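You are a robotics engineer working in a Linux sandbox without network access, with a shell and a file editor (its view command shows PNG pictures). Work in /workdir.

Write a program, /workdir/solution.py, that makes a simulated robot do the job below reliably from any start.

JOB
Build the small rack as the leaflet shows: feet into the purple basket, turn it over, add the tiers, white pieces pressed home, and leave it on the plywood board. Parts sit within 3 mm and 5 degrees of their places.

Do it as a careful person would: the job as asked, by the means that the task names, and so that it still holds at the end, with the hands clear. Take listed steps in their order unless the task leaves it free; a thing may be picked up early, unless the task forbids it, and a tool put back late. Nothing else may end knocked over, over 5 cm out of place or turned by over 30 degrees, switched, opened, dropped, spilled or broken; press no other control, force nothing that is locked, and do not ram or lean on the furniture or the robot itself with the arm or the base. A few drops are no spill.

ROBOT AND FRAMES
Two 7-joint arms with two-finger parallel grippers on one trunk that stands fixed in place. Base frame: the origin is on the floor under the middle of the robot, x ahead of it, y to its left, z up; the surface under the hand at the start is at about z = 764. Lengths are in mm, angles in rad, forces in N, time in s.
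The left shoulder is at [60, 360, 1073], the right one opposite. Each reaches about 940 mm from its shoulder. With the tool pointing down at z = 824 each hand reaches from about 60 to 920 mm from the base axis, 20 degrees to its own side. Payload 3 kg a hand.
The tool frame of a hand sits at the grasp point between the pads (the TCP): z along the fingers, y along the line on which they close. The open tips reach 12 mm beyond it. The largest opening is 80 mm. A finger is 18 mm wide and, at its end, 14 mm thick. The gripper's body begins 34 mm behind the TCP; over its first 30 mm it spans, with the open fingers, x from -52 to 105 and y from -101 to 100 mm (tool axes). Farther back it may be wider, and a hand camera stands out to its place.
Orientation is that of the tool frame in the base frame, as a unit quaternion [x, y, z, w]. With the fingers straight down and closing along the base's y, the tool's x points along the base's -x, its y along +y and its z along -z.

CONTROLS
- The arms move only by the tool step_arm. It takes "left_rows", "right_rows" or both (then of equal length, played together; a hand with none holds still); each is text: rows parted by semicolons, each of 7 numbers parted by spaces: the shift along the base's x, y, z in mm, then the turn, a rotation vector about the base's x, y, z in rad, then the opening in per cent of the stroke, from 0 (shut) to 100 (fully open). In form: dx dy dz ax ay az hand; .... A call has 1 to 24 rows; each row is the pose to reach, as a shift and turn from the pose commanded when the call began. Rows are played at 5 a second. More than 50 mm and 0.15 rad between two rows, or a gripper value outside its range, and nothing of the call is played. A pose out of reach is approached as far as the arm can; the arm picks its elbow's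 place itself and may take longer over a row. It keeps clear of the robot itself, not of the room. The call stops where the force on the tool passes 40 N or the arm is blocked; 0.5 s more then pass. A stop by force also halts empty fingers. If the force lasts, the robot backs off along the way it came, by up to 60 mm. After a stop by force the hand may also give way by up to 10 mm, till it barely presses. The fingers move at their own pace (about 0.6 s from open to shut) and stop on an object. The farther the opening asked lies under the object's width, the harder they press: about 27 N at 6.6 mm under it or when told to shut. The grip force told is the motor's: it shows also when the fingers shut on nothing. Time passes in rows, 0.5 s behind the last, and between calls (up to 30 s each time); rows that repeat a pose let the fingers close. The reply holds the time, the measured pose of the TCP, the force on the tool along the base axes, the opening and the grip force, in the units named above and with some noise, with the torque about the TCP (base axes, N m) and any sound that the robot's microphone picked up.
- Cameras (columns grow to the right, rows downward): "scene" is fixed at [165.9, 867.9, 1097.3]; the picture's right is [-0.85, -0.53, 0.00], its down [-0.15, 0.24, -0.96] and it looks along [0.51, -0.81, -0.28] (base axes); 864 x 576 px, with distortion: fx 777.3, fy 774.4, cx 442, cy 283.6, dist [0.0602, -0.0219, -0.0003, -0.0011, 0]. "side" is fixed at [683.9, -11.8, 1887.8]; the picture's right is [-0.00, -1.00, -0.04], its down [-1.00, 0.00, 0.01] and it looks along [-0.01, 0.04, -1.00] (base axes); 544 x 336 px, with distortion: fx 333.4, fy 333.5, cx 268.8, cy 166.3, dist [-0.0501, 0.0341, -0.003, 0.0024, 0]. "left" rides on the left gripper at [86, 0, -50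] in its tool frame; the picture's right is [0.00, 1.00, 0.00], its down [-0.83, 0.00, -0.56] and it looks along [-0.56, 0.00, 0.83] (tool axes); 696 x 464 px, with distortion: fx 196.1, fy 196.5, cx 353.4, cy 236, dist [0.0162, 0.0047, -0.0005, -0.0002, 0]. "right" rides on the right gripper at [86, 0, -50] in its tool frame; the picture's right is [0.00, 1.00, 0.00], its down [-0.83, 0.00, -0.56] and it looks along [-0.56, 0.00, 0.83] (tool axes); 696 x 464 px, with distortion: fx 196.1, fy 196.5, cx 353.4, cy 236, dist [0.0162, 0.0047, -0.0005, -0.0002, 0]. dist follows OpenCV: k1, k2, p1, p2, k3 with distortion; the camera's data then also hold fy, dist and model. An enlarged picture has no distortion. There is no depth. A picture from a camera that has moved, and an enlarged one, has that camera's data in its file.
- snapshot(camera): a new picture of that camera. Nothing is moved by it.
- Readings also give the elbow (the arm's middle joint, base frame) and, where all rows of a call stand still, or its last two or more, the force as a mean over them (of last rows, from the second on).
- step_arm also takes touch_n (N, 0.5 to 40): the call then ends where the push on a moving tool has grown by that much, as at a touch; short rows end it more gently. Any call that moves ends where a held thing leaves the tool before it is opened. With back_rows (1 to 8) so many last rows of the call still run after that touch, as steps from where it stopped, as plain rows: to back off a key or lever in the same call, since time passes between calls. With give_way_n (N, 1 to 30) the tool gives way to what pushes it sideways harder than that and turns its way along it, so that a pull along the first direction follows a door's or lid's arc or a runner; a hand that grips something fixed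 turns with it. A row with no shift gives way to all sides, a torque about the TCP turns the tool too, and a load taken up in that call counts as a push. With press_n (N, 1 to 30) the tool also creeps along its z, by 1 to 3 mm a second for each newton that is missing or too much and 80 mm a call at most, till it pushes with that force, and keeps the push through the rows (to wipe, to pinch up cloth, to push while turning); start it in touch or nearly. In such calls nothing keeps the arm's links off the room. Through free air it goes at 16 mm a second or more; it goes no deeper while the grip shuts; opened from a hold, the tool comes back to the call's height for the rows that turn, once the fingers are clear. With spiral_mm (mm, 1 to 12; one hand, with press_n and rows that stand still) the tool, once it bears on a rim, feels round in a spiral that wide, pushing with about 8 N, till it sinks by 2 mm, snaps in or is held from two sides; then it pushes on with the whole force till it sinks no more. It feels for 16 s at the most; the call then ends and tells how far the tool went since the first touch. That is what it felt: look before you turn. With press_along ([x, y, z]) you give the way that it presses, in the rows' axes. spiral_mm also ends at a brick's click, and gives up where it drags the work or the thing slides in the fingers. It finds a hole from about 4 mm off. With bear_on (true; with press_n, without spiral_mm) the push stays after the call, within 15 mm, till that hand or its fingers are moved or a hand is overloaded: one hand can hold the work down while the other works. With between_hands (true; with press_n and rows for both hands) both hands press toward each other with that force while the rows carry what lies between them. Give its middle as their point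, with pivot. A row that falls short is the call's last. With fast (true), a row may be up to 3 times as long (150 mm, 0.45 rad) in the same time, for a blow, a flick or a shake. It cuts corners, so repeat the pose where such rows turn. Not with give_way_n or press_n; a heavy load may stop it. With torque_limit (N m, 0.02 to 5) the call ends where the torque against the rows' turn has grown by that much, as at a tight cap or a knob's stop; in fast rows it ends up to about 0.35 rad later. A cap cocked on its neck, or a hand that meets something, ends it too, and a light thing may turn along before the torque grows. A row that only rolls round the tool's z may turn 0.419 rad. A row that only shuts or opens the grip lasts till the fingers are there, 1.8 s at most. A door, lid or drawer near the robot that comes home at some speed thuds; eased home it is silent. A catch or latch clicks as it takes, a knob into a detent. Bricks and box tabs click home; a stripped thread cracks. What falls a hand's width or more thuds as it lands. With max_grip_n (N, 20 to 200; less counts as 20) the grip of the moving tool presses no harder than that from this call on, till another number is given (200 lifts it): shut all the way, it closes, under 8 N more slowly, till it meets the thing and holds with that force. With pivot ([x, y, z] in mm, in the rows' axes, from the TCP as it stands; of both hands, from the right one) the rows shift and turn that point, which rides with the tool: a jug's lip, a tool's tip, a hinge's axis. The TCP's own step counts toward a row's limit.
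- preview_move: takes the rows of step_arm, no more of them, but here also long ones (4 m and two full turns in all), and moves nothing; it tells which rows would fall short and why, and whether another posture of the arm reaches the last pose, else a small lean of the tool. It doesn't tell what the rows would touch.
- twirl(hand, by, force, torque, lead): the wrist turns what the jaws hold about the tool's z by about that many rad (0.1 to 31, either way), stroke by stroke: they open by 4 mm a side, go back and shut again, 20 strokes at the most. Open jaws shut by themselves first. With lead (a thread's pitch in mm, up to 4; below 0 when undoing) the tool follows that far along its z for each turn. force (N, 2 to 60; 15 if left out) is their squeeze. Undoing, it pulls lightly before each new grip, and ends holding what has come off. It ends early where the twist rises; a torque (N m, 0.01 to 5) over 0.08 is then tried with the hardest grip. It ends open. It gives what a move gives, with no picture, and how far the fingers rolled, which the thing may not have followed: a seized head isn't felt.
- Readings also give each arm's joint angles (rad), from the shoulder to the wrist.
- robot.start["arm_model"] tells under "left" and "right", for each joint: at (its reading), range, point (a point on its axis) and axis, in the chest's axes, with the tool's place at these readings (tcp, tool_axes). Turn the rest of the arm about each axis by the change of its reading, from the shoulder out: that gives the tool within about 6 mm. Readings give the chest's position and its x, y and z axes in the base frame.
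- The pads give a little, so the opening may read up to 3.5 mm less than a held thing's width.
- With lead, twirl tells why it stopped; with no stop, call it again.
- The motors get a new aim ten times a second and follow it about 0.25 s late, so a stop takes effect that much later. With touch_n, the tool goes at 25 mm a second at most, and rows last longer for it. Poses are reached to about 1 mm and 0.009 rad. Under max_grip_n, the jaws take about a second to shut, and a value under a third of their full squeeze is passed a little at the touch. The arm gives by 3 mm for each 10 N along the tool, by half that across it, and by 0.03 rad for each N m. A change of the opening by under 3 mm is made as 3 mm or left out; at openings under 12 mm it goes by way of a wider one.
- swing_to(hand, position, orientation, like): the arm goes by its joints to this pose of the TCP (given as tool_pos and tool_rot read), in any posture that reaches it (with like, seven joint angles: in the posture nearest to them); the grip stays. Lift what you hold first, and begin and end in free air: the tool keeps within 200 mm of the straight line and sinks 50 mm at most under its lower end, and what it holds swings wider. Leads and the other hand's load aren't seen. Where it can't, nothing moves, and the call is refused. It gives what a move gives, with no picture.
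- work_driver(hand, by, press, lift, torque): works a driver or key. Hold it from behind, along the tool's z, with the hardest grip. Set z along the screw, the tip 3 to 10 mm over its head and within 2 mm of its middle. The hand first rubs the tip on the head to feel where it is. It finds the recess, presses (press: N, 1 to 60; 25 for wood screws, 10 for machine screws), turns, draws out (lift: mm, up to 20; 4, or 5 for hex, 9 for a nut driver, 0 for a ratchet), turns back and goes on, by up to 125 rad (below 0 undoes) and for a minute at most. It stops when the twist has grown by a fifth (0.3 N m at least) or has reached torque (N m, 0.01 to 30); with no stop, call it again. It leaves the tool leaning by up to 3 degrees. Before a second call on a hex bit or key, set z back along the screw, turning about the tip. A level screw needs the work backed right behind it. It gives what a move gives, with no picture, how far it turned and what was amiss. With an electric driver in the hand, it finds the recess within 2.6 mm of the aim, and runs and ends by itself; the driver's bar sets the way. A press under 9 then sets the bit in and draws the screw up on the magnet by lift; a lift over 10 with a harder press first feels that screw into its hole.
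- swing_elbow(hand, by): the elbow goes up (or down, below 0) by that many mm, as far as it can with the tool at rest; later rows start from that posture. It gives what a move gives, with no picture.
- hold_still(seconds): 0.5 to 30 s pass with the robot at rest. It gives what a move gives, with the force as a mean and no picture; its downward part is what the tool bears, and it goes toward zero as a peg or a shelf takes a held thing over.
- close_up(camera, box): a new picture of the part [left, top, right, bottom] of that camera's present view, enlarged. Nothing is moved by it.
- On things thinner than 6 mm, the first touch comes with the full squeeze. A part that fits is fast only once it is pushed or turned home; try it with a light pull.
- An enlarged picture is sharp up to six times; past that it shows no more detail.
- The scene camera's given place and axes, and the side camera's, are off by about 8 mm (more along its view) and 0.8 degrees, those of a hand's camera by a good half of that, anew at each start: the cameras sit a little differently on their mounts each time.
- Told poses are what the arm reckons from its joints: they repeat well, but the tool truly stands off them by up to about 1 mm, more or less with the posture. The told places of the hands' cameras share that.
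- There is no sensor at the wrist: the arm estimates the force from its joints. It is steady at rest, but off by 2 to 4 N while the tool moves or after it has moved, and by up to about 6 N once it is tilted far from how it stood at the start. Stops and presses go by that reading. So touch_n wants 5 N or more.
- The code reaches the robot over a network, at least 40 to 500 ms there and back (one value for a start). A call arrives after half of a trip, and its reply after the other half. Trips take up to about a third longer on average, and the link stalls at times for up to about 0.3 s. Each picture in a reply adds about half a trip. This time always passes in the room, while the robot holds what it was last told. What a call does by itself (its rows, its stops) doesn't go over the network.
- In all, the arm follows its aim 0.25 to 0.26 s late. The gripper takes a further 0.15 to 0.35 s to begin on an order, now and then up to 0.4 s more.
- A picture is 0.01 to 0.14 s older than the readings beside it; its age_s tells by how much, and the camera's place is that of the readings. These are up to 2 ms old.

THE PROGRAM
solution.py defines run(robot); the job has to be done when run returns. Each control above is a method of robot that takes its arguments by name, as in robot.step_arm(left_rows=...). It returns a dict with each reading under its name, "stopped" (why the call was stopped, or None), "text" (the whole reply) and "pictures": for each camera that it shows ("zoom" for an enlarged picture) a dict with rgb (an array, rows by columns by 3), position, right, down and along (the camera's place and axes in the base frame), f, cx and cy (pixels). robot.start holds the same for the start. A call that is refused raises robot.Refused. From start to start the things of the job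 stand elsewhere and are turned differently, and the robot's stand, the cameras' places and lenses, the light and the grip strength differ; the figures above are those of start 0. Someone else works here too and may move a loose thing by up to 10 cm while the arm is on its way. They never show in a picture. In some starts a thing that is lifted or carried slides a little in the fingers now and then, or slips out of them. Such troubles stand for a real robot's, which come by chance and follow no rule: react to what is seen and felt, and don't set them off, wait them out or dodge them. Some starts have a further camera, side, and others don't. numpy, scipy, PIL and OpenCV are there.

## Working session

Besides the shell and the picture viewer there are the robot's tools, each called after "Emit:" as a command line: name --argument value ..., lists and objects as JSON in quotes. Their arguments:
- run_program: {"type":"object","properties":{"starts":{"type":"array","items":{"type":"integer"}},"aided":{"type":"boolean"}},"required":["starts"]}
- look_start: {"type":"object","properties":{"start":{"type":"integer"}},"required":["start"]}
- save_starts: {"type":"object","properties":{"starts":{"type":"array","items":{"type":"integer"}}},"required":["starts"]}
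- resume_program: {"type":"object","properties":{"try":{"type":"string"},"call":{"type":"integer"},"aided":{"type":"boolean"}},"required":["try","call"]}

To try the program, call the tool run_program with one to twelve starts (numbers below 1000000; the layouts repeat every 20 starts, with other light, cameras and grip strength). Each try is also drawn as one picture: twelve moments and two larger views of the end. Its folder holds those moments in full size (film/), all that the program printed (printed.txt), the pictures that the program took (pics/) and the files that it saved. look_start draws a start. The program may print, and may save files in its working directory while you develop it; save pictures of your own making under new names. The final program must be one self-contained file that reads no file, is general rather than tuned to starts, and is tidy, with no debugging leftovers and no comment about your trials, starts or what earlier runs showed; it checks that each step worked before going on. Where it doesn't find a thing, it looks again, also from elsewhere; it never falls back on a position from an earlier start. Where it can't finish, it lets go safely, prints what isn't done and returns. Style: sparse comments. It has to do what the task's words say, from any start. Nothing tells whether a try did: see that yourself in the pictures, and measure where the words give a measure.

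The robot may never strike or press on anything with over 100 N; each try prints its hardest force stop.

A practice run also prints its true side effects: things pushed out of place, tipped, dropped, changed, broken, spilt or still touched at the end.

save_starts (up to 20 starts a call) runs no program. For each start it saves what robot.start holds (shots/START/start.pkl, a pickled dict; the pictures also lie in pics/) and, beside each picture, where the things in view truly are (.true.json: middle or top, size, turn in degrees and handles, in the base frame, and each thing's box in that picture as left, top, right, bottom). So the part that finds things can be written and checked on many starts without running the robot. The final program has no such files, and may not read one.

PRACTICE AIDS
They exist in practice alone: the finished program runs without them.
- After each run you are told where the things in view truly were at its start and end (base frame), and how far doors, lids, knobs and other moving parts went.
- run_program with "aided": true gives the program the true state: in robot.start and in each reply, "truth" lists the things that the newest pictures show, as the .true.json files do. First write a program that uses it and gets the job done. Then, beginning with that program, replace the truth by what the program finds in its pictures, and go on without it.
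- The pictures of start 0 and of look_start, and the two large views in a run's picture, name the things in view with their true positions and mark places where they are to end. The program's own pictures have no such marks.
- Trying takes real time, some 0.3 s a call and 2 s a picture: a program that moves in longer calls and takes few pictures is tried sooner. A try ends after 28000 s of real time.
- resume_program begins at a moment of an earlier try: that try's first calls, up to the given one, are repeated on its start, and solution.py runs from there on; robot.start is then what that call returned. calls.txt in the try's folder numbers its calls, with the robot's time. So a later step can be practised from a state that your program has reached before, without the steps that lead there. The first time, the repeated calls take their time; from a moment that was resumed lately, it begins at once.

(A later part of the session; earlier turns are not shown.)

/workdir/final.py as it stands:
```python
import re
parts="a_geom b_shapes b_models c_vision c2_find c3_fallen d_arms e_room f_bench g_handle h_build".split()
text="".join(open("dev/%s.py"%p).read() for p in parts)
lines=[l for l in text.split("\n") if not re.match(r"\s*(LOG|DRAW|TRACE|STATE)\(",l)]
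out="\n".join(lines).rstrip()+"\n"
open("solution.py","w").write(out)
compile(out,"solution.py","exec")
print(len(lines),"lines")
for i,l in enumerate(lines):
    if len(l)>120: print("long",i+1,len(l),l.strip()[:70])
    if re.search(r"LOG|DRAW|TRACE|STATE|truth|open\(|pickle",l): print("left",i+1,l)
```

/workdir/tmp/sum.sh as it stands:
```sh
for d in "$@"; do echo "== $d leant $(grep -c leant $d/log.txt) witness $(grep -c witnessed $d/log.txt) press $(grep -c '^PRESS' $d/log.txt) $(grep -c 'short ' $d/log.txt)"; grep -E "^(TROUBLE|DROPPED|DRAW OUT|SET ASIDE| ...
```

```bash
cd /workdir; sh tmp/sum.sh runs/030_start* | grep -vE "TROUBLE|INJECT" | cut -c1-130; for d in 012_start34 024_start40 026_start65 026_start70 027_start74; do echo "== $d $(grep '^board' runs/$d/log.txt | cut -c1-30)"; grep -E -B4 -A14 "^DROPPED (pink|blue|purple)" runs/$d/log.txt | grep -E "^(SEAT|DROPPED|sight|spot|PICK|      #)" | awk '/DROPPED/{f=1} {if(!f || $1!~/^#/) print}' | sed -E 's/ e\[.*gap/ gap/; s/ w\[[^]]*\] q\[[^]]*\]//' | cut -c1-150 | head -7; done
```

```text
== runs/030_start81 leant 0 witness 0 press 2 0
DROPPED side [502.4 173.1 900.2 | -0.3 -0.2 0.3]
DROPPED side [502.1 1.8 899.3 | -0.4 -0.1 -0.1]
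DROPPED side [503.4 172.5 1001.8 | 0.2 0.4 0.3]
== runs/030_start83 leant 0 witness 0 press 0 0
DROPPED side [571.3 249.3 987.8 | -0.8 -0.2 -0.2]
DROPPED handle [627.9 298.4 1042.6 | -1.4 0.1 -0.2]
DRAW OUT left handle [651.2 331.5 787.4 | -3.0 -6.6 3.6] purple [560.6 266.2 846.6 | -91.9 -48.0 0.0] 268.07 7
DRAW OUT right handle [716.1 -76.7 782.5 | -0.1 0.3 -0.4] purple [552.2 -65.6 844.5 | -91.5 70.0 0.0] 88.54 75
== runs/030_start87 leant 0 witness 0 press 0 0
DROPPED side [528.8 436.7 927.7 | -0.5 -0.0 0.1]
DROPPED handle [561.5 61.8 1024.4 | -0.1 -0.2 0.1]
== runs/030_start90 leant 0 witness 2 press 0 0
  witnessed [0.5 0.9 2.2 | 0.1 -0.3 0.1] 0.89
DROPPED side [696.0 338.3 890.3 | 0.2 0.0 0.2]
  witnessed [0.6 0.0 1.3 | 1.1 1.5 3.4] 0.54
DROPPED handle [678.0 88.3 1097.2 | 1.4 -0.2 0.2]
DRAW OUT right handle [698.3 83.2 787.1 | 178.6 0.7 0.4] purple [657.1 59.2 844.9 | -88.9 70.0 0.0] 91.11 100 
== 012_start34 board [583.0 158.0 772.3 | 90.
SEAT right 7 [455.2 119.6 1040.4 | 89.2 0.2 -9.0] 540.2 415.1
      #234 t417 r p[ 444. -102.  923.] gap0.0 st352 q[ 1.9 -0.1 -1.3  2.6 -0.5  0.5 -0.6] EXTRA ['stopped in row 4 (right hand): the held thing left t
      #239 t421 l p[ 380.  529. 1172.] gap24.2 st411 q[-0.1 -0.7 -0.3  2.4 -0.2  1.4 -0.3] 
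DROPPED blue [498.8 -102.1 930.9 | 90.0 -0.2 0.5] heard: snap
spot blue [447.9 -109.3 817.7 | 89.3 -0.1 -0.3] [0.0, 0.89, 0.58]
spot blue [448.1 -108.9 818.1 | 89.5 -0.1 -0.0] [0.0, 0.9, 0.31]
PICK right blue [392.6 -108.4 810.1 | 89.5 -0.1 -9.0] 312.02 429.3
== 024_start40 board [682.0 59.0 772.3 | 90.0
      #297 t561 r p[ 542. -215.  826.] gap9.1 st389 
SEAT right blue [546.3 50.3 1040.5 | 89.4 -0.1 -8.8] 549.34 560.6
      #298 t563 r p[ 576.  -85. 1089.] gap0.0 st515 EXTRA ['heard: thud', 'stopped in row 9 (right hand): the held thing left the tool; the commanded 
DROPPED blue [631.5 -85.2 1096.7 | 89.5 0.3 0.4]
spot blue [(0.84, '[593.7 -152.2 818.2 | 86.9 -0.2 -0.3]'), (0.52, '[593.7 -152.0 791.8 | 86.9 -0.0 179.7]')]
sight blue [593.7 -152.2 818.2 | 86.9 -0.2 -0.3] 0.84 v076_right
== 026_start65 board [634.0 160.0 772.2 | 90.
      #118 t233 l p[ 380.  530. 1172.] gap21.9 st410 
      #120 t240 r p[577.  82. 983.] gap9.0 st644 
      #121 t243 r p[494. 140. 892.] gap0.0 st553 EXTRA ['stopped in row 12 (right hand): the held thing left the tool; the commanded pose is now the m
DROPPED purple [549.0 140.2 900.3 | 90.0 0.0 -0.1]
spot purple [(0.52, '[533.9 144.1 829.7 | 90.9 -1.1 -0.6]'), (0.19, '[554.0 94.1 767.1 | 0.8 -0.9 -179.8]')]
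sight purple [532.4 144.5 843.3 | 93.0 0.1 0.1] 0.94 v040_left
SEAT left pink [480.1 142.9 938.0 | -87.4 0.3 8.8] 363.52 426.8
== 026_start70 board [736.0 209.0 772.4 | 90.
      #272 t459 l p[592. -63. 827.] gap9.0 st569 
SEAT left blue [609.9 192.4 1040.5 | -90.0 -0.1 9.1] 483.33 458.7
      #273 t461 l p[ 611.   -2. 1117.] gap0.0 st594 EXTRA ['heard: thud', 'stopped in row 8 (left hand): the held thing left the tool; the commanded p
DROPPED blue [667.1 -3.2 1124.2 | 90.1 -0.0 0.2]
spot blue [(0.94, '[618.3 -14.0 818.7 | 92.7 -0.0 -0.3]'), (0.53, '[618.4 -14.1 792.0 | 92.8 -0.1 179.5]')]
sight blue [618.3 -14.0 818.7 | 92.7 -0.0 -0.3] 0.94 v069_right
== 027_start74 board [586.0 159.0 771.7 | 90.
      #264 t488 l p[ 442. -115.  825.] gap8.8 st504 
SEAT left blue [447.9 138.8 1039.2 | -90.2 0.1 9.0] 367.94 487.5
      #265 t489 l p[448. -93. 975.] gap0.0 st498 EXTRA ['stopped in row 4 (left hand): the held thing left the tool; the commanded pose is now the mea
DROPPED blue [503.6 -92.4 982.5 | 90.0 -0.1 -0.1]
spot blue [(0.96, '[456.4 -113.8 818.6 | 88.2 -0.0 -0.1]'), (0.51, '[467.3 -120.7 773.6 | 86.3 1.2 -177.6]')]
sight blue [456.4 -113.8 818.6 | 88.2 -0.0 -0.1] 0.96 v068_right
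```

```bash
cd /workdir; rm -rf tmp/dev_v6; cp -r dev tmp/dev_v6; python final.py; python - <<'EOF'
import ast,re,collections
src=open('/workdir/solution.py').read(); t=ast.parse(src)
names=collections.Counter(re.findall(r'[A-Za-z_]\w*',src))
for n in ast.walk(t):
    if isinstance(n,(ast.FunctionDef,ast.ClassDef)) and names[n.name]<2 and not n.name.startswith('__'): print('unused def',n.name)
    if isinstance(n,(ast.Import,ast.ImportFrom)):
        for a in n.names:
            if names[a.asname or a.name]<2: print('unused import',a.name)
    if isinstance(n,ast.FunctionDef):
        st={m.id for m in ast.walk(n) if isinstance(m,ast.Name) and isinstance(m.ctx,ast.Store)}|{a.arg for a in n.args.args}
        ld={m.id for m in ast.walk(n) if isinstance(m,ast.Name) and isinstance(m.ctx,ast.Load)}
        for v in st-ld-{'_','self','cls'}: print('unused local',n.name,v)
for n in t.body:
    if isinstance(n,ast.Assign):
        for m in ast.walk(n.targets[0]):
            if isinstance(m,ast.Name) and names[m.id]<2: print('unused const',m.id)
import builtins
defined={m.id for m in ast.walk(t) if isinstance(m,ast.Name) and isinstance(m.ctx,ast.Store)}|{a.arg for m in ast.walk(t) if isinstance(m,ast.arguments) for a in m.args+[x for x in (m.vararg,m.kwarg) if x]+m.kwonlyargs}|{m.name for m in ast.walk(t) if isinstance(m,(ast.FunctionDef,ast.ClassDef,ast.ExceptHandler))}|{a.asname or a.name for m in ast.walk(t) if isinstance(m,(ast.Import,ast.ImportFrom)) for a in m.names}|set(dir(builtins))
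print('undefined',{m.id for m in ast.walk(t) if isinstance(m,ast.Name)}-defined)
EOF
grep -n "#" solution.py | grep -v -- "------"; tail -22 solution.py
```

```text
2048 lines
unused def run
undefined set()
1141:# Views as yaw and tilt of the tool; for calibration also its roll, the distance and a shift sideways.
1805:# The leaflet's stages: what goes onto the purple basket, and where in that basket's frame.
1859:        # A basket hides the rack from the hand's camera unless it is held to one side.
                    self.park(hand)
                return
            except (Trouble, self.arms.robot.Refused) as trouble:
                print("Trouble: %s" % trouble)

    def report(self):
        if self.todo:
            return "Not done, still to be fitted: " + ", ".join(step.name for step in self.todo)
        corners = apply(inv(self.board) @ self.rack.T, box(2 * SOCKET_X, 2 * SOCKET_Y))
        if not (self.stands() and np.all(np.abs(corners[:, :2]) < np.divide(BOARD, 2))):
            return "Not done: the rack is built, but does not stand on the board."
        return "The rack is built and stands on the board."


def run(robot):
    builder = Builder(robot)
    try:
        builder.build()
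    except (Trouble, robot.Refused) as trouble:
        print("Trouble: %s" % trouble)
    builder.wind_up()
    print(builder.report())
```

Emit:
run_program --starts '[100,104,107,110,111,116]'

```text
start 100: the program ran to its end; ended at 621 s after 346 calls; force stops 0; side effects: none; picture: runs/031_start100/film.png
truly, at the start (base frame, mm): plywood board top [685.0, 60.0, 772.0], turned -90.0 degrees; purple basket middle [705.0, 60.0, 795.0], turned -90.0 degrees; small pink basket middle [597.0, 335.0, 795.0], turned -90.0 degrees; small blue basket middle [597.0, -215.0, 795.0], turned -90.0 degrees; small foot panel middle [765.0, 235.0, 801.0], turned -90.0 degrees; small foot panel middle [765.0, -115.0, 801.0], turned -90.0 degrees; small side panel middle [765.0, 355.0, 821.0], turned -90.0 degrees; small side panel middle [765.0, -235.0, 821.0], turned -90.0 degrees; small side panel middle [765.0, 415.0, 821.0], turned -90.0 degrees; small side panel middle [765.0, -295.0, 821.0], turned -90.0 degrees; arched handle middle [765.0, 295.0, 800.0], turned -90.0 degrees; arched handle middle [765.0, -175.0, 800.0], turned -90.0 degrees; rack parts board middle [685.0, 60.0, 774.0], turned -90.0 degrees
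truly, at the end (base frame, mm): plywood board top [685.0, 60.0, 772.0], turned -90.0 degrees; purple basket middle [601.0, 48.0, 821.0], turned -91.0 degrees; small pink basket middle [602.0, 48.0, 923.0], turned -91.0 degrees; small blue basket middle [602.0, 48.0, 1025.0], turned -91.0 degrees; small foot panel middle [602.0, 133.0, 800.0], turned -91.0 degrees; small foot panel middle [599.0, -37.0, 800.0], turned -91.0 degrees; small side panel middle [603.0, 133.0, 881.0], turned -91.0 degrees; small side panel middle [600.0, -37.0, 983.0], turned -91.0 degrees; small side panel middle [603.0, 133.0, 983.0], turned -91.0 degrees; small side panel middle [600.0, -37.0, 881.0], turned -91.0 degrees; arched handle middle [604.0, 133.0, 1064.0], turned -91.0 degrees; arched handle middle [601.0, -37.0, 1064.0], turned -91.0 degrees
truly, parts that move: right tool box catch turns from 0 (shut) to 100 (open) degrees: 0 at the start, 0 to 0 on the way, 0 at the end
The rack is built and stands on the board.

start 104: the program ran to its end; ended at 550 s after 334 calls; force stops 0; side effects: none; picture: runs/031_start104/film.png
truly, at the start (base frame, mm): plywood board top [585.0, 210.0, 772.0], turned -90.0 degrees; purple basket middle [605.0, 210.0, 795.0], turned -90.0 degrees; small pink basket middle [497.0, 485.0, 795.0], turned -90.0 degrees; small blue basket middle [497.0, -65.0, 795.0], turned -90.0 degrees; small foot panel middle [665.0, 385.0, 801.0], turned -90.0 degrees; small foot panel middle [665.0, 35.0, 801.0], turned -90.0 degrees; small side panel middle [665.0, 505.0, 821.0], turned -90.0 degrees; small side panel middle [665.0, -85.0, 821.0], turned -90.0 degrees; small side panel middle [665.0, 565.0, 821.0], turned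 -90.0 degrees; small side panel middle [665.0, -145.0, 821.0], turned -90.0 degrees; arched handle middle [665.0, 445.0, 800.0], turned -90.0 degrees; arched handle middle [665.0, -25.0, 800.0], turned -90.0 degrees; rack parts board middle [585.0, 210.0, 774.0], turned -90.0 degrees; rack leaflet middle [862.0, 175.0, 897.0], turned -90.0 degrees; right tool box catch middle [788.0, -477.0, 896.0], turned to 0.0 degrees (shut 0.0, open 100.0)
truly, at the end (base frame, mm): plywood board top [585.0, 210.0, 772.0], turned -90.0 degrees; purple basket middle [507.0, 178.0, 821.0], turned -90.0 degrees; small pink basket middle [507.0, 178.0, 923.0], turned 90.0 degrees; small blue basket middle [507.0, 178.0, 1025.0], turned -90.0 degrees; small foot panel middle [506.0, 263.0, 800.0], turned -90.0 degrees; small foot panel middle [507.0, 93.0, 800.0], turned -90.0 degrees; small side panel middle [506.0, 263.0, 881.0], turned -90.0 degrees; small side panel middle [506.0, 263.0, 983.0], turned -90.0 degrees; small side panel middle [507.0, 93.0, 881.0], turned -90.0 degrees; small side panel middle [508.0, 93.0, 983.0], turned -90.0 degrees; arched handle middle [506.0, 263.0, 1064.0], turned -90.0 degrees; arched handle middle [508.0, 93.0, 1064.0], turned -90.0 degrees
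truly, parts that move: right tool box catch turns from 0 (shut) to 100 (open) degrees: 0 at the start, 0 to 0 on the way, 0 at the end
The rack is built and stands on the board.

start 107: the program ran to its end; ended at 618 s after 330 calls; force stops 0; side effects: none; picture: runs/031_start107/film.png
truly, at the start (base frame, mm): plywood board top [535.0, 260.0, 772.0], turned -90.0 degrees; purple basket middle [555.0, 260.0, 795.0], turned -90.0 degrees; small pink basket middle [447.0, 535.0, 795.0], turned -90.0 degrees; small blue basket middle [447.0, -15.0, 795.0], turned -90.0 degrees; small foot panel middle [615.0, 435.0, 801.0], turned -90.0 degrees; small foot panel middle [615.0, 85.0, 801.0], turned -90.0 degrees; small side panel middle [615.0, 555.0, 821.0], turned -90.0 degrees; small side panel middle [615.0, -35.0, 821.0], turned -90.0 degrees; small side panel middle [615.0, 615.0, 821.0], turned -90.0 degrees; small side panel middle [615.0, -95.0, 821.0], turned -90.0 degrees; arched handle middle [615.0, 495.0, 800.0], turned -90.0 degrees; arched handle middle [615.0, 25.0, 800.0], turned -90.0 degrees; rack parts board middle [535.0, 260.0, 774.0], turned -90.0 degrees; right tool box catch middle [738.0, -427.0, 896.0], turned to 0.0 degrees (shut 0.0, open 100.0); rubber mallet middle [760.0, -250.0, 793.0], turned 6.0 degrees; rack leaflet middle [845.0, 188.0, 897.0], turned -86.0 degrees
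truly, at the end (base frame, mm): plywood board top [535.0, 260.0, 772.0], turned -90.0 degrees; purple basket middle [454.0, 219.0, 821.0], turned -89.0 degrees; small pink basket middle [454.0, 219.0, 923.0], turned 91.0 degrees; small blue basket middle [454.0, 219.0, 1025.0], turned -89.0 degrees; small foot panel middle [452.0, 304.0, 800.0], turned -89.0 degrees; small foot panel middle [455.0, 134.0, 800.0], turned -89.0 degrees; small side panel middle [453.0, 304.0, 881.0], turned -89.0 degrees; small side panel middle [456.0, 134.0, 984.0], turned -89.0 degrees; small side panel middle [455.0, 134.0, 881.0], turned -89.0 degrees; small side panel middle [453.0, 304.0, 983.0], turned -89.0 degrees; arched handle middle [453.0, 304.0, 1064.0], turned -89.0 degrees; arched handle middle [456.0, 135.0, 1065.0], turned -89.0 degrees
truly, parts that move: right tool box catch turns from 0 (shut) to 100 (open) degrees: 0 at the start, 0 to 0 on the way, 0 at the end
The rack is built and stands on the board.

start 110: the program ran to its end; ended at 709 s after 381 calls; force stops 0; side effects: none; picture: runs/031_start110/film.png
truly, at the start (base frame, mm): plywood board top [735.0, 210.0, 772.0], turned -90.0 degrees; purple basket middle [755.0, 210.0, 795.0], turned -90.0 degrees; small pink basket middle [647.0, 485.0, 795.0], turned -90.0 degrees; small blue basket middle [647.0, -65.0, 795.0], turned -90.0 degrees; small foot panel middle [815.0, 385.0, 801.0], turned -90.0 degrees; small foot panel middle [815.0, 35.0, 801.0], turned -90.0 degrees; small side panel middle [815.0, 505.0, 821.0], turned -90.0 degrees; small side panel middle [815.0, -85.0, 821.0], turned -90.0 degrees; small side panel middle [815.0, 565.0, 821.0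], turned -90.0 degrees; small side panel middle [815.0, -145.0, 821.0], turned -90.0 degrees; arched handle middle [815.0, 445.0, 800.0], turned -90.0 degrees; arched handle middle [815.0, -25.0, 800.0], turned -90.0 degrees
truly, at the end (base frame, mm): plywood board top [735.0, 210.0, 772.0], turned -90.0 degrees; purple basket middle [666.0, 188.0, 821.0], turned -89.0 degrees; small pink basket middle [666.0, 188.0, 923.0], turned -89.0 degrees; small blue basket middle [666.0, 188.0, 1025.0], turned -89.0 degrees; small foot panel middle [667.0, 103.0, 800.0], turned -89.0 degrees; small foot panel middle [664.0, 273.0, 800.0], turned -89.0 degrees; small side panel middle [665.0, 273.0, 881.0], turned -89.0 degrees; small side panel middle [667.0, 103.0, 983.0], turned -89.0 degrees; small side panel middle [665.0, 273.0, 983.0], turned -89.0 degrees; small side panel middle [667.0, 103.0, 881.0], turned -89.0 degrees; arched handle middle [665.0, 273.0, 1064.0], turned -89.0 degrees; arched handle middle [667.0, 103.0, 1064.0], turned -89.0 degrees
truly, parts that move: right tool box catch turns from 0 (shut) to 100 (open) degrees: 0 at the start, 0 to 0 on the way, 0 at the end
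Trouble: the right hand holds nothing
The rack is built and stands on the board.

start 111: the program ran to its end; ended at 589 s after 343 calls; force stops 0; side effects: none; picture: runs/031_start111/film.png
truly, at the start (base frame, mm): plywood board top [585.0, 60.0, 772.0], turned -90.0 degrees; purple basket middle [605.0, 60.0, 795.0], turned -90.0 degrees; small pink basket middle [497.0, 335.0, 795.0], turned -90.0 degrees; small blue basket middle [497.0, -215.0, 795.0], turned -90.0 degrees; small foot panel middle [665.0, 235.0, 801.0], turned -90.0 degrees; small foot panel middle [665.0, -115.0, 801.0], turned -90.0 degrees; small side panel middle [665.0, 355.0, 821.0], turned -90.0 degrees; small side panel middle [665.0, -235.0, 821.0], turned -90.0 degrees; small side panel middle [665.0, 415.0, 821.0], turned -90.0 degrees; small side panel middle [665.0, -295.0, 821.0], turned -90.0 degrees; arched handle middle [665.0, 295.0, 800.0], turned -90.0 degrees; arched handle middle [665.0, -175.0, 800.0], turned -90.0 degrees; rack parts board middle [585.0, 60.0, 774.0], turned -90.0 degrees
truly, at the end (base frame, mm): plywood board top [585.0, 60.0, 772.0], turned -90.0 degrees; purple basket middle [503.0, 47.0, 821.0], turned -91.0 degrees; small pink basket middle [504.0, 47.0, 923.0], turned -91.0 degrees; small blue basket middle [504.0, 47.0, 1025.0], turned -91.0 degrees; small foot panel middle [504.0, 132.0, 800.0], turned -91.0 degrees; small foot panel middle [502.0, -38.0, 800.0], turned -91.0 degrees; small side panel middle [505.0, 132.0, 983.0], turned -91.0 degrees; small side panel middle [503.0, -38.0, 983.0], turned -91.0 degrees; small side panel middle [505.0, 132.0, 881.0], turned -91.0 degrees; small side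 panel middle [502.0, -38.0, 881.0], turned -91.0 degrees; arched handle middle [505.0, 132.0, 1065.0], turned -91.0 degrees; arched handle middle [503.0, -38.0, 1064.0], turned -91.0 degrees
truly, parts that move: right tool box catch turns from 0 (shut) to 100 (open) degrees: 0 at the start, 0 to 0 on the way, 0 at the end
The rack is built and stands on the board.

start 116: the program ran to its end; ended at 735 s after 354 calls; force stops 0; side effects: none; picture: runs/031_start116/film.png
truly, at the start (base frame, mm): plywood board top [735.0, 110.0, 772.0], turned -90.0 degrees; purple basket middle [755.0, 110.0, 795.0], turned -90.0 degrees; small pink basket middle [647.0, 385.0, 795.0], turned -90.0 degrees; small blue basket middle [647.0, -165.0, 795.0], turned -90.0 degrees; small foot panel middle [815.0, 285.0, 801.0], turned -90.0 degrees; small foot panel middle [815.0, -65.0, 801.0], turned -90.0 degrees; small side panel middle [815.0, 405.0, 821.0], turned -90.0 degrees; small side panel middle [815.0, -185.0, 821.0], turned -90.0 degrees; small side panel middle [815.0, 465.0, 821.0], turned -90.0 degrees; small side panel middle [815.0, -245.0, 821.0], turned -90.0 degrees; arched handle middle [815.0, 345.0, 800.0], turned -90.0 degrees; arched handle middle [815.0, -125.0, 800.0], turned -90.0 degrees; rack parts board middle [735.0, 110.0, 774.0], turned -90.0 degrees
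truly, at the end (base frame, mm): plywood board top [735.0, 110.0, 772.0], turned -90.0 degrees; purple basket middle [649.0, 98.0, 821.0], turned -89.0 degrees; small pink basket middle [649.0, 98.0, 923.0], turned -89.0 degrees; small blue basket middle [649.0, 98.0, 1025.0], turned -89.0 degrees; small foot panel middle [647.0, 183.0, 800.0], turned -89.0 degrees; small foot panel middle [651.0, 13.0, 800.0], turned -89.0 degrees; small side panel middle [648.0, 183.0, 881.0], turned -89.0 degrees; small side panel middle [651.0, 13.0, 983.0], turned -89.0 degrees; small side panel middle [648.0, 183.0, 983.0], turned -89.0 degrees; small side panel middle [651.0, 13.0, 881.0], turned -89.0 degrees; arched handle middle [647.0, 183.0, 1064.0], turned -89.0 degrees; arched handle middle [651.0, 13.0, 1064.0], turned -89.0 degrees
truly, parts that move: right tool box catch turns from 0 (shut) to 100 (open) degrees: 0 at the start, 0 to 0 on the way, 0 at the end
The rack is built and stands on the board.
```

Emit:
run_program --starts '[121,122,125,128,132,133]'

```text
start 121: the program ran to its end; ended at 639 s after 348 calls; force stops 0; side effects: none; picture: runs/032_start121/film.png
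truly, at the start (base frame, mm): plywood board top [585.0, 110.0, 772.0], turned -90.0 degrees; purple basket middle [605.0, 110.0, 795.0], turned -90.0 degrees; small pink basket middle [497.0, 385.0, 795.0], turned -90.0 degrees; small blue basket middle [497.0, -165.0, 795.0], turned -90.0 degrees; small foot panel middle [665.0, 285.0, 801.0], turned -90.0 degrees; small foot panel middle [665.0, -65.0, 801.0], turned -90.0 degrees; small side panel middle [665.0, 405.0, 821.0], turned -90.0 degrees; small side panel middle [665.0, -185.0, 821.0], turned -90.0 degrees; small side panel middle [665.0, 465.0, 821.0], turned -90.0 degrees; small side panel middle [665.0, -245.0, 821.0], turned -90.0 degrees; arched handle middle [665.0, 345.0, 800.0], turned -90.0 degrees; arched handle middle [665.0, -125.0, 800.0], turned -90.0 degrees; rack parts board middle [585.0, 110.0, 774.0], turned -90.0 degrees; right tool box catch middle [788.0, -577.0, 896.0], turned to 0.0 degrees (shut 0.0, open 100.0); rack leaflet middle [889.0, 122.0, 897.0], turned -90.0 degrees; rubber mallet middle [810.0, -400.0, 793.0], turned 6.0 degrees
truly, at the end (base frame, mm): plywood board top [585.0, 110.0, 772.0], turned -90.0 degrees; purple basket middle [509.0, 97.0, 821.0], turned -91.0 degrees; small pink basket middle [509.0, 97.0, 923.0], turned 89.0 degrees; small blue basket middle [510.0, 97.0, 1025.0], turned -91.0 degrees; small foot panel middle [510.0, 182.0, 800.0], turned -91.0 degrees; small foot panel middle [508.0, 12.0, 800.0], turned -91.0 degrees; small side panel middle [511.0, 182.0, 881.0], turned -91.0 degrees; small side panel middle [508.0, 12.0, 983.0], turned -91.0 degrees; small side panel middle [511.0, 182.0, 983.0], turned -91.0 degrees; small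 side panel middle [508.0, 12.0, 881.0], turned -91.0 degrees; arched handle middle [511.0, 181.0, 1064.0], turned -91.0 degrees; arched handle middle [508.0, 12.0, 1064.0], turned -91.0 degrees
truly, parts that move: right tool box catch turns from 0 (shut) to 100 (open) degrees: 0 at the start, 0 to 0 on the way, 0 at the end
The rack is built and stands on the board.

start 122: the program ran to its end; ended at 539 s after 338 calls; force stops 0; side effects: none; picture: runs/032_start122/film.png
truly, at the start (base frame, mm): plywood board top [635.0, 210.0, 772.0], turned -90.0 degrees; purple basket middle [655.0, 210.0, 795.0], turned -90.0 degrees; small pink basket middle [547.0, 485.0, 795.0], turned -90.0 degrees; small blue basket middle [547.0, -65.0, 795.0], turned -90.0 degrees; small foot panel middle [715.0, 385.0, 801.0], turned -90.0 degrees; small foot panel middle [715.0, 35.0, 801.0], turned -90.0 degrees; small side panel middle [715.0, 505.0, 821.0], turned -90.0 degrees; small side panel middle [715.0, -85.0, 821.0], turned -90.0 degrees; small side panel middle [715.0, 565.0, 821.0], turned -90.0 degrees; small side panel middle [715.0, -145.0, 821.0], turned -90.0 degrees; arched handle middle [715.0, 445.0, 800.0], turned -90.0 degrees; arched handle middle [715.0, -25.0, 800.0], turned -90.0 degrees; rack parts board middle [635.0, 210.0, 774.0], turned -90.0 degrees; right tool box catch middle [838.0, -477.0, 896.0], turned to 0.0 degrees (shut 0.0, open 100.0); rack leaflet middle [963.0, 148.0, 897.0], turned -92.0 degrees; rubber mallet middle [860.0, -300.0, 793.0], turned 6.0 degrees
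truly, at the end (base frame, mm): purple basket middle [550.0, 178.0, 821.0], turned -90.0 degrees; small pink basket middle [550.0, 178.0, 923.0], turned -90.0 degrees; small blue basket middle [550.0, 178.0, 1025.0], turned -90.0 degrees; small foot panel middle [550.0, 263.0, 800.0], turned -90.0 degrees; small foot panel middle [549.0, 93.0, 800.0], turned -90.0 degrees; small side panel middle [550.0, 263.0, 881.0], turned -90.0 degrees; small side panel middle [549.0, 93.0, 881.0], turned -90.0 degrees; small side panel middle [551.0, 263.0, 983.0], turned -90.0 degrees; small side panel middle [550.0, 93.0, 983.0], turned -90.0 degrees; arched handle middle [551.0, 263.0, 1065.0], turned -90.0 degrees; arched handle middle [550.0, 93.0, 1064.0], turned -90.0 degrees
truly, parts that move: right tool box catch turns from 0 (shut) to 100 (open) degrees: 0 at the start, 0 to 0 on the way, 0 at the end
The rack is built and stands on the board.

start 125: the program ran to its end; ended at 746 s after 346 calls; force stops 0; side effects: none; picture: runs/032_start125/film.png
truly, at the start (base frame, mm): plywood board top [635.0, 160.0, 772.0], turned -90.0 degrees; purple basket middle [655.0, 160.0, 795.0], turned -90.0 degrees; small pink basket middle [547.0, 435.0, 795.0], turned -90.0 degrees; small blue basket middle [547.0, -115.0, 795.0], turned -90.0 degrees; small foot panel middle [715.0, 335.0, 801.0], turned -90.0 degrees; small foot panel middle [715.0, -15.0, 801.0], turned -90.0 degrees; small side panel middle [715.0, 455.0, 821.0], turned -90.0 degrees; small side panel middle [715.0, -135.0, 821.0], turned -90.0 degrees; small side panel middle [715.0, 515.0, 821.0], turned -90.0 degrees; small side panel middle [715.0, -195.0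, 821.0], turned -90.0 degrees; arched handle middle [715.0, 395.0, 800.0], turned -90.0 degrees; arched handle middle [715.0, -75.0, 800.0], turned -90.0 degrees
truly, at the end (base frame, mm): plywood board top [635.0, 160.0, 772.0], turned -90.0 degrees; purple basket middle [563.0, 136.0, 821.0], turned -90.0 degrees; small pink basket middle [563.0, 135.0, 923.0], turned -90.0 degrees; small blue basket middle [563.0, 135.0, 1025.0], turned -90.0 degrees; small foot panel middle [563.0, 221.0, 800.0], turned -90.0 degrees; small foot panel middle [562.0, 51.0, 800.0], turned -90.0 degrees; small side panel middle [564.0, 220.0, 983.0], turned -90.0 degrees; small side panel middle [563.0, 50.0, 983.0], turned -90.0 degrees; small side panel middle [564.0, 221.0, 881.0], turned -90.0 degrees; small side panel middle [563.0, 51.0, 881.0], turned -90.0 degrees; arched handle middle [564.0, 220.0, 1064.0], turned -90.0 degrees; arched handle middle [563.0, 50.0, 1064.0], turned -90.0 degrees
truly, parts that move: right tool box catch turns from 0 (shut) to 100 (open) degrees: 0 at the start, 0 to 0 on the way, 0 at the end
The rack is built and stands on the board.

start 128: the program ran to its end; ended at 711 s after 420 calls; force stops 0; side effects: none; picture: runs/032_start128/film.png
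truly, at the start (base frame, mm): plywood board top [585.0, 210.0, 772.0], turned -90.0 degrees; purple basket middle [605.0, 210.0, 795.0], turned -90.0 degrees; small pink basket middle [497.0, 485.0, 795.0], turned -90.0 degrees; small blue basket middle [497.0, -65.0, 795.0], turned -90.0 degrees; small foot panel middle [665.0, 385.0, 801.0], turned -90.0 degrees; small foot panel middle [665.0, 35.0, 801.0], turned -90.0 degrees; small side panel middle [665.0, 505.0, 821.0], turned -90.0 degrees; small side panel middle [665.0, -85.0, 821.0], turned -90.0 degrees; small side panel middle [665.0, 565.0, 821.0], turned -90.0 degrees; small side panel middle [665.0, -145.0, 821.0], turned -90.0 degrees; arched handle middle [665.0, 445.0, 800.0], turned -90.0 degrees; arched handle middle [665.0, -25.0, 800.0], turned -90.0 degrees; rack parts board middle [585.0, 210.0, 774.0], turned -90.0 degrees; rack leaflet middle [890.0, 308.0, 897.0], turned -86.0 degrees; right tool box catch middle [788.0, -477.0, 896.0], turned to 0.0 degrees (shut 0.0, open 100.0); rubber mallet middle [810.0, -300.0, 793.0], turned 6.0 degrees
truly, at the end (base frame, mm): plywood board top [585.0, 210.0, 772.0], turned -90.0 degrees; purple basket middle [510.0, 181.0, 821.0], turned -89.0 degrees; small pink basket middle [510.0, 181.0, 923.0], turned 91.0 degrees; small blue basket middle [510.0, 181.0, 1025.0], turned -89.0 degrees; small foot panel middle [509.0, 266.0, 800.0], turned -89.0 degrees; small foot panel middle [510.0, 96.0, 800.0], turned -89.0 degrees; small side panel middle [511.0, 96.0, 881.0], turned -89.0 degrees; small side panel middle [509.0, 266.0, 983.0], turned -89.0 degrees; small side panel middle [509.0, 266.0, 881.0], turned -89.0 degrees; small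 side panel middle [511.0, 96.0, 983.0], turned -89.0 degrees; arched handle middle [510.0, 266.0, 1064.0], turned -89.0 degrees; arched handle middle [511.0, 96.0, 1064.0], turned -89.0 degrees
truly, parts that move: right tool box catch turns from 0 (shut) to 100 (open) degrees: 0 at the start, 0 to 0 on the way, 0 at the end
Trouble: the left hand holds nothing
Trouble: the left hand holds nothing
Trouble: the left hand holds nothing
The rack is built and stands on the board.

start 132: the program ran to its end; ended at 642 s after 338 calls; force stops 0; side effects: none; picture: runs/032_start132/film.png
truly, at the start (base frame, mm): plywood board top [685.0, 210.0, 772.0], turned -90.0 degrees; purple basket middle [705.0, 210.0, 795.0], turned -90.0 degrees; small pink basket middle [597.0, 485.0, 795.0], turned -90.0 degrees; small blue basket middle [597.0, -65.0, 795.0], turned -90.0 degrees; small foot panel middle [765.0, 385.0, 801.0], turned -90.0 degrees; small foot panel middle [765.0, 35.0, 801.0], turned -90.0 degrees; small side panel middle [765.0, 505.0, 821.0], turned -90.0 degrees; small side panel middle [765.0, -85.0, 821.0], turned -90.0 degrees; small side panel middle [765.0, 565.0, 821.0], turned -90.0 degrees; small side panel middle [765.0, -145.0, 821.0], turned -90.0 degrees; arched handle middle [765.0, 445.0, 800.0], turned -90.0 degrees; arched handle middle [765.0, -25.0, 800.0], turned -90.0 degrees; rack parts board middle [685.0, 210.0, 774.0], turned -90.0 degrees; right tool box catch middle [888.0, -477.0, 896.0], turned to 0.0 degrees (shut 0.0, open 100.0); yellow t-shirt middle [612.0, -600.0, 786.0], its own corners (two of the hem, then the upper outer ends) [[561.0, -623.0, 767.0], [616.0, -594.0, 766.0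], [644.0, -662.0, 765.0], [568.0, -485.0, 765.0]], the middle of its top edge [657.0, -565.0, 766.0], 22% lying open
truly, at the end (base frame, mm): plywood board top [685.0, 210.0, 772.0], turned -90.0 degrees; purple basket middle [613.0, 179.0, 821.0], turned -90.0 degrees; small pink basket middle [613.0, 179.0, 923.0], turned -91.0 degrees; small blue basket middle [614.0, 179.0, 1025.0], turned -91.0 degrees; small foot panel middle [612.0, 94.0, 800.0], turned -90.0 degrees; small foot panel middle [614.0, 264.0, 800.0], turned -90.0 degrees; small side panel middle [615.0, 264.0, 983.0], turned -91.0 degrees; small side panel middle [613.0, 94.0, 983.0], turned -91.0 degrees; small side panel middle [614.0, 264.0, 881.0], turned -90.0 degrees; small side panel middle [613.0, 94.0, 881.0], turned -90.0 degrees; arched handle middle [615.0, 263.0, 1064.0], turned -91.0 degrees; arched handle middle [613.0, 94.0, 1064.0], turned -91.0 degrees
truly, parts that move: right tool box catch turns from 0 (shut) to 100 (open) degrees: 0 at the start, 0 to 0 on the way, 0 at the end
The rack is built and stands on the board.

start 133: the program ran to its end; ended at 550 s after 343 calls; force stops 0; side effects: none; picture: runs/032_start133/film.png
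truly, at the start (base frame, mm): plywood board top [635.0, 110.0, 772.0], turned -90.0 degrees; purple basket middle [655.0, 110.0, 795.0], turned -90.0 degrees; small pink basket middle [547.0, 385.0, 795.0], turned -90.0 degrees; small blue basket middle [547.0, -165.0, 795.0], turned -90.0 degrees; small foot panel middle [715.0, 285.0, 801.0], turned -90.0 degrees; small foot panel middle [715.0, -65.0, 801.0], turned -90.0 degrees; small side panel middle [715.0, 405.0, 821.0], turned -90.0 degrees; small side panel middle [715.0, -185.0, 821.0], turned -90.0 degrees; small side panel middle [715.0, 465.0, 821.0], turned -90.0 degrees; small side panel middle [715.0, -245.0, 821.0], turned -90.0 degrees; arched handle middle [715.0, 345.0, 800.0], turned -90.0 degrees; arched handle middle [715.0, -125.0, 800.0], turned -90.0 degrees; rack parts board middle [635.0, 110.0, 774.0], turned -90.0 degrees; right tool box catch middle [838.0, -577.0, 896.0], turned to 0.0 degrees (shut 0.0, open 100.0); yellow t-shirt middle [562.0, -700.0, 786.0], its own corners (two of the hem, then the upper outer ends) [[511.0, -723.0, 767.0], [566.0, -694.0, 766.0], [594.0, -762.0, 765.0], [518.0, -585.0, 765.0]], the middle of its top edge [607.0, -665.0, 766.0], 22% lying open
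truly, at the end (base frame, mm): purple basket middle [551.0, 95.0, 821.0], turned -90.0 degrees; small pink basket middle [551.0, 95.0, 923.0], turned -90.0 degrees; small blue basket middle [551.0, 96.0, 1025.0], turned -90.0 degrees; small foot panel middle [551.0, 180.0, 800.0], turned -90.0 degrees; small foot panel middle [550.0, 10.0, 800.0], turned -90.0 degrees; small side panel middle [551.0, 180.0, 881.0], turned -90.0 degrees; small side panel middle [551.0, 10.0, 983.0], turned -90.0 degrees; small side panel middle [551.0, 181.0, 983.0], turned -90.0 degrees; small side panel middle [550.0, 10.0, 881.0], turned -90.0 degrees; arched handle middle [552.0, 181.0, 1064.0], turned -90.0 degrees; arched handle middle [551.0, 11.0, 1064.0], turned -90.0 degrees
truly, parts that move: right tool box catch turns from 0 (shut) to 100 (open) degrees: 0 at the start, 0 to 0 on the way, 0 at the end
The rack is built and stands on the board.
```

View /workdir/runs/031_start110/film.png

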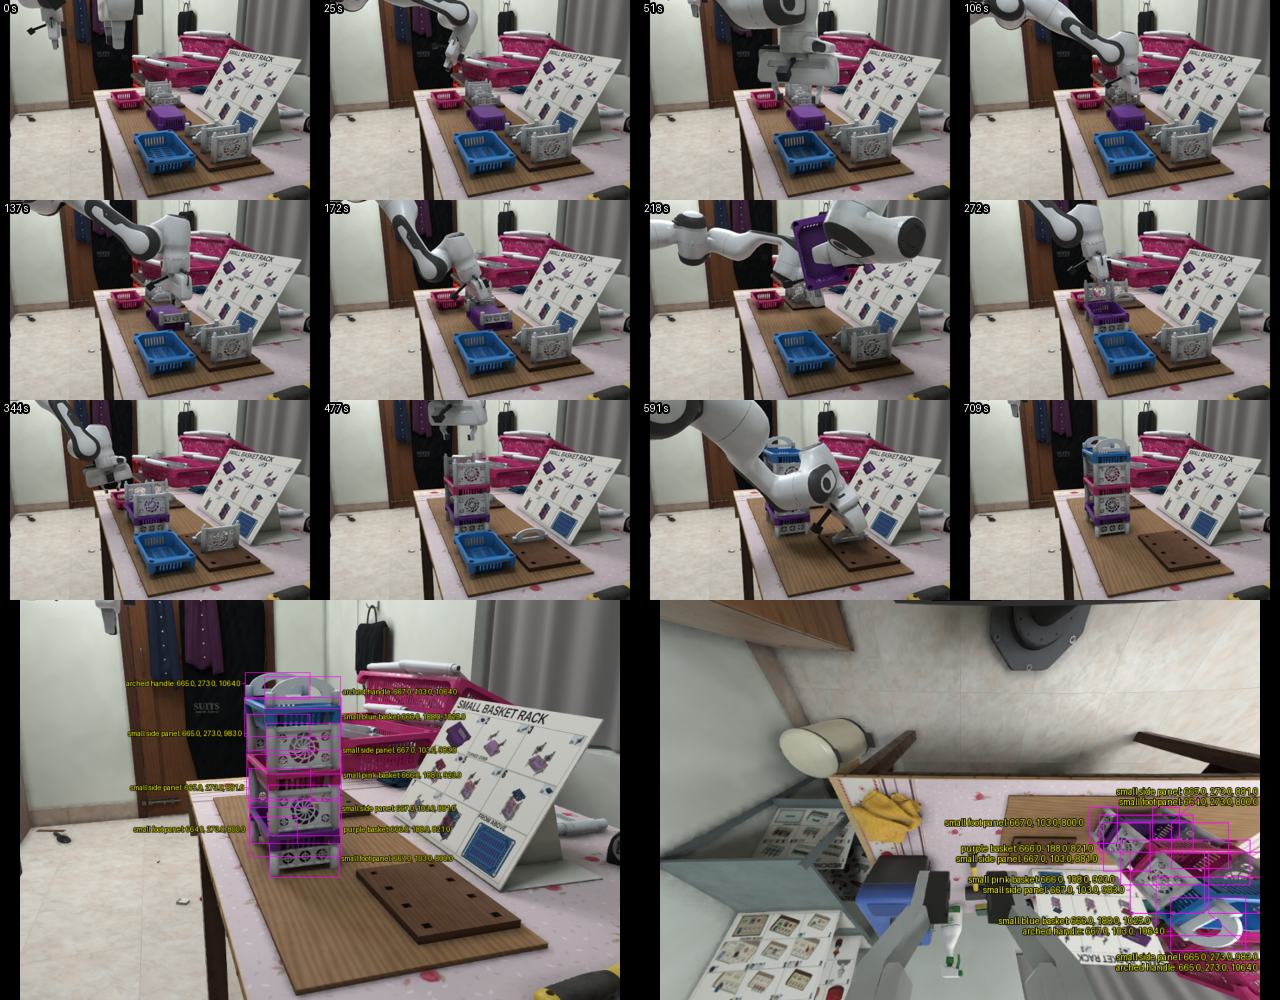

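```bash
cd /workdir; for d in runs/031_start110 runs/032_start128; do echo == $d; grep -A12 hold_still $d/calls.txt | grep -E "hold_still|close_up|snapshot" | head -12; ls $d/pics | grep png | wc -l; ls $d/pics | grep png | tail -3; done; cmp solution.py runs/032_start128/solution.py && cmp solution.py runs/031_start110/solution.py && echo same
```

```text
== runs/031_start110
331 598.5 s hold_still
335 604.9 s close_up
337 608.0 s close_up
339 610.4 s close_up
341 613.3 s close_up
343 627.6 s close_up
94
409_zoom.png
424_zoom.png
426_zoom.png
== runs/032_start128
184 303.5 s hold_still
188 310.1 s close_up
190 313.0 s close_up
192 315.0 s close_up
194 317.4 s close_up
196 325.2 s close_up
287 472.3 s hold_still
291 477.6 s close_up
293 480.2 s close_up
295 482.4 s close_up
297 485.1 s close_up
342 568.0 s hold_still
109
448_zoom.png
463_zoom.png
465_zoom.png
same
```

View /workdir/runs/032_start128/film.png

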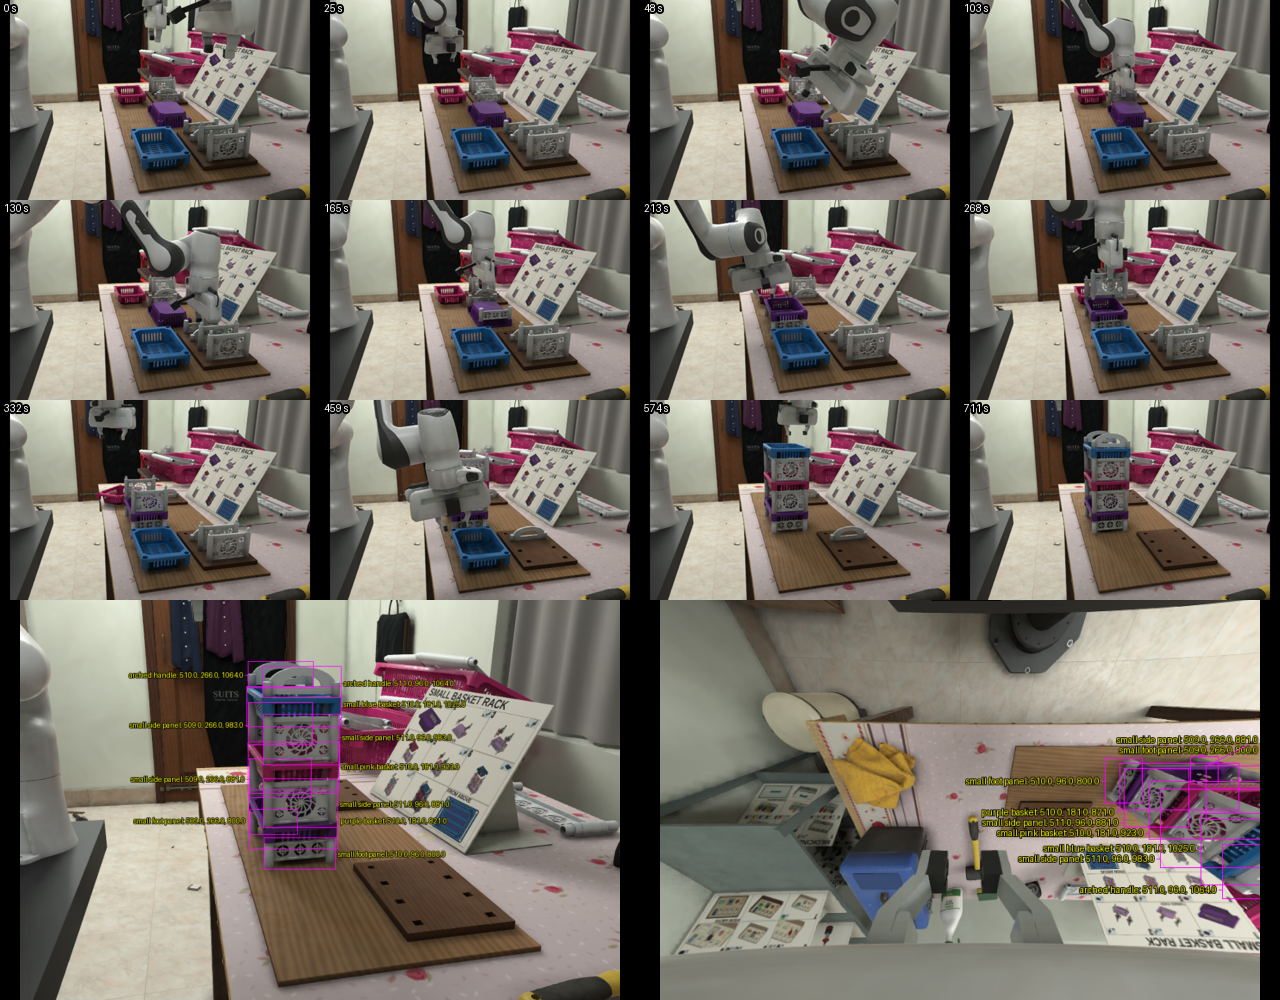

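```bash
cd /workdir; python - <<'EOF'
import glob,json,os,cv2,numpy as np
out=[]
for d,ts in (('031_start110',[598.5]),('032_start128',[303.5,472.3,568.0])):
    calls=[l.split() for l in open('runs/%s/calls.txt'%d)]
    shots=[float(c[1]) for c in calls if len(c)>3 and c[3] in('close_up','snapshot')]
    pics=[p for p in sorted(glob.glob('runs/%s/pics/*.png'%d)) if not os.path.basename(p).startswith('000')]
    print(d,len(shots),len(pics))
    for t in ts:
        k=next(i for i,s in enumerate(shots) if s>t)+6+len(pics)-len(shots)
        im=cv2.resize(cv2.imread(pics[k]),(560,374)); cv2.putText(im,'%s %.0f'%(d[-3:],t),(8,26),0,0.8,(0,255,255),2); out.append(im)
cv2.imwrite('tmp/drops_final.png',np.vstack([np.hstack(out[:2]),np.hstack(out[2:])]))
EOF
```

```text
031_start110 90 90
032_start128 105 105
```

View /workdir/tmp/drops_final.png

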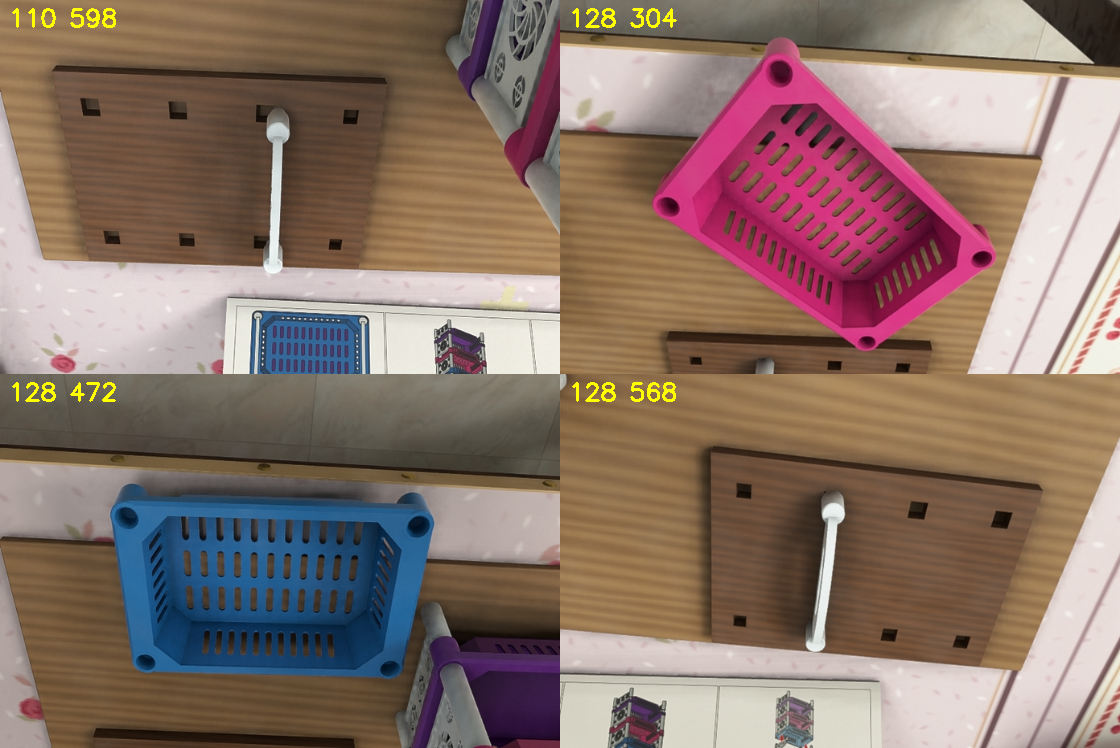

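```bash
cd /workdir && wc -l solution.py && python -m py_compile solution.py && md5sum solution.py && ls -d */ | head -30 && ls runs 2>/dev/null | tail -5; find . -name 'solution.py' -newer start0/pics/000_scene.png -not -path './solution.py' | sort | tail -4 | xargs -r md5sum; grep -nE 'open\(|imwrite|imread|pickle|truth|np\.load|np\.save' solution.py | head
```

```text
2047 solution.py
8e3354107ecc7dc61d6b7a387d055452  solution.py
__pycache__/
dev/
dev_v1/
pics/
runs/
shots/
start0/
tmp/
032_start122
032_start125
032_start128
032_start132
032_start133
8e3354107ecc7dc61d6b7a387d055452  ./runs/032_start125/solution.py
8e3354107ecc7dc61d6b7a387d055452  ./runs/032_start128/solution.py
8e3354107ecc7dc61d6b7a387d055452  ./runs/032_start132/solution.py
8e3354107ecc7dc61d6b7a387d055452  ./runs/032_start133/solution.py
```

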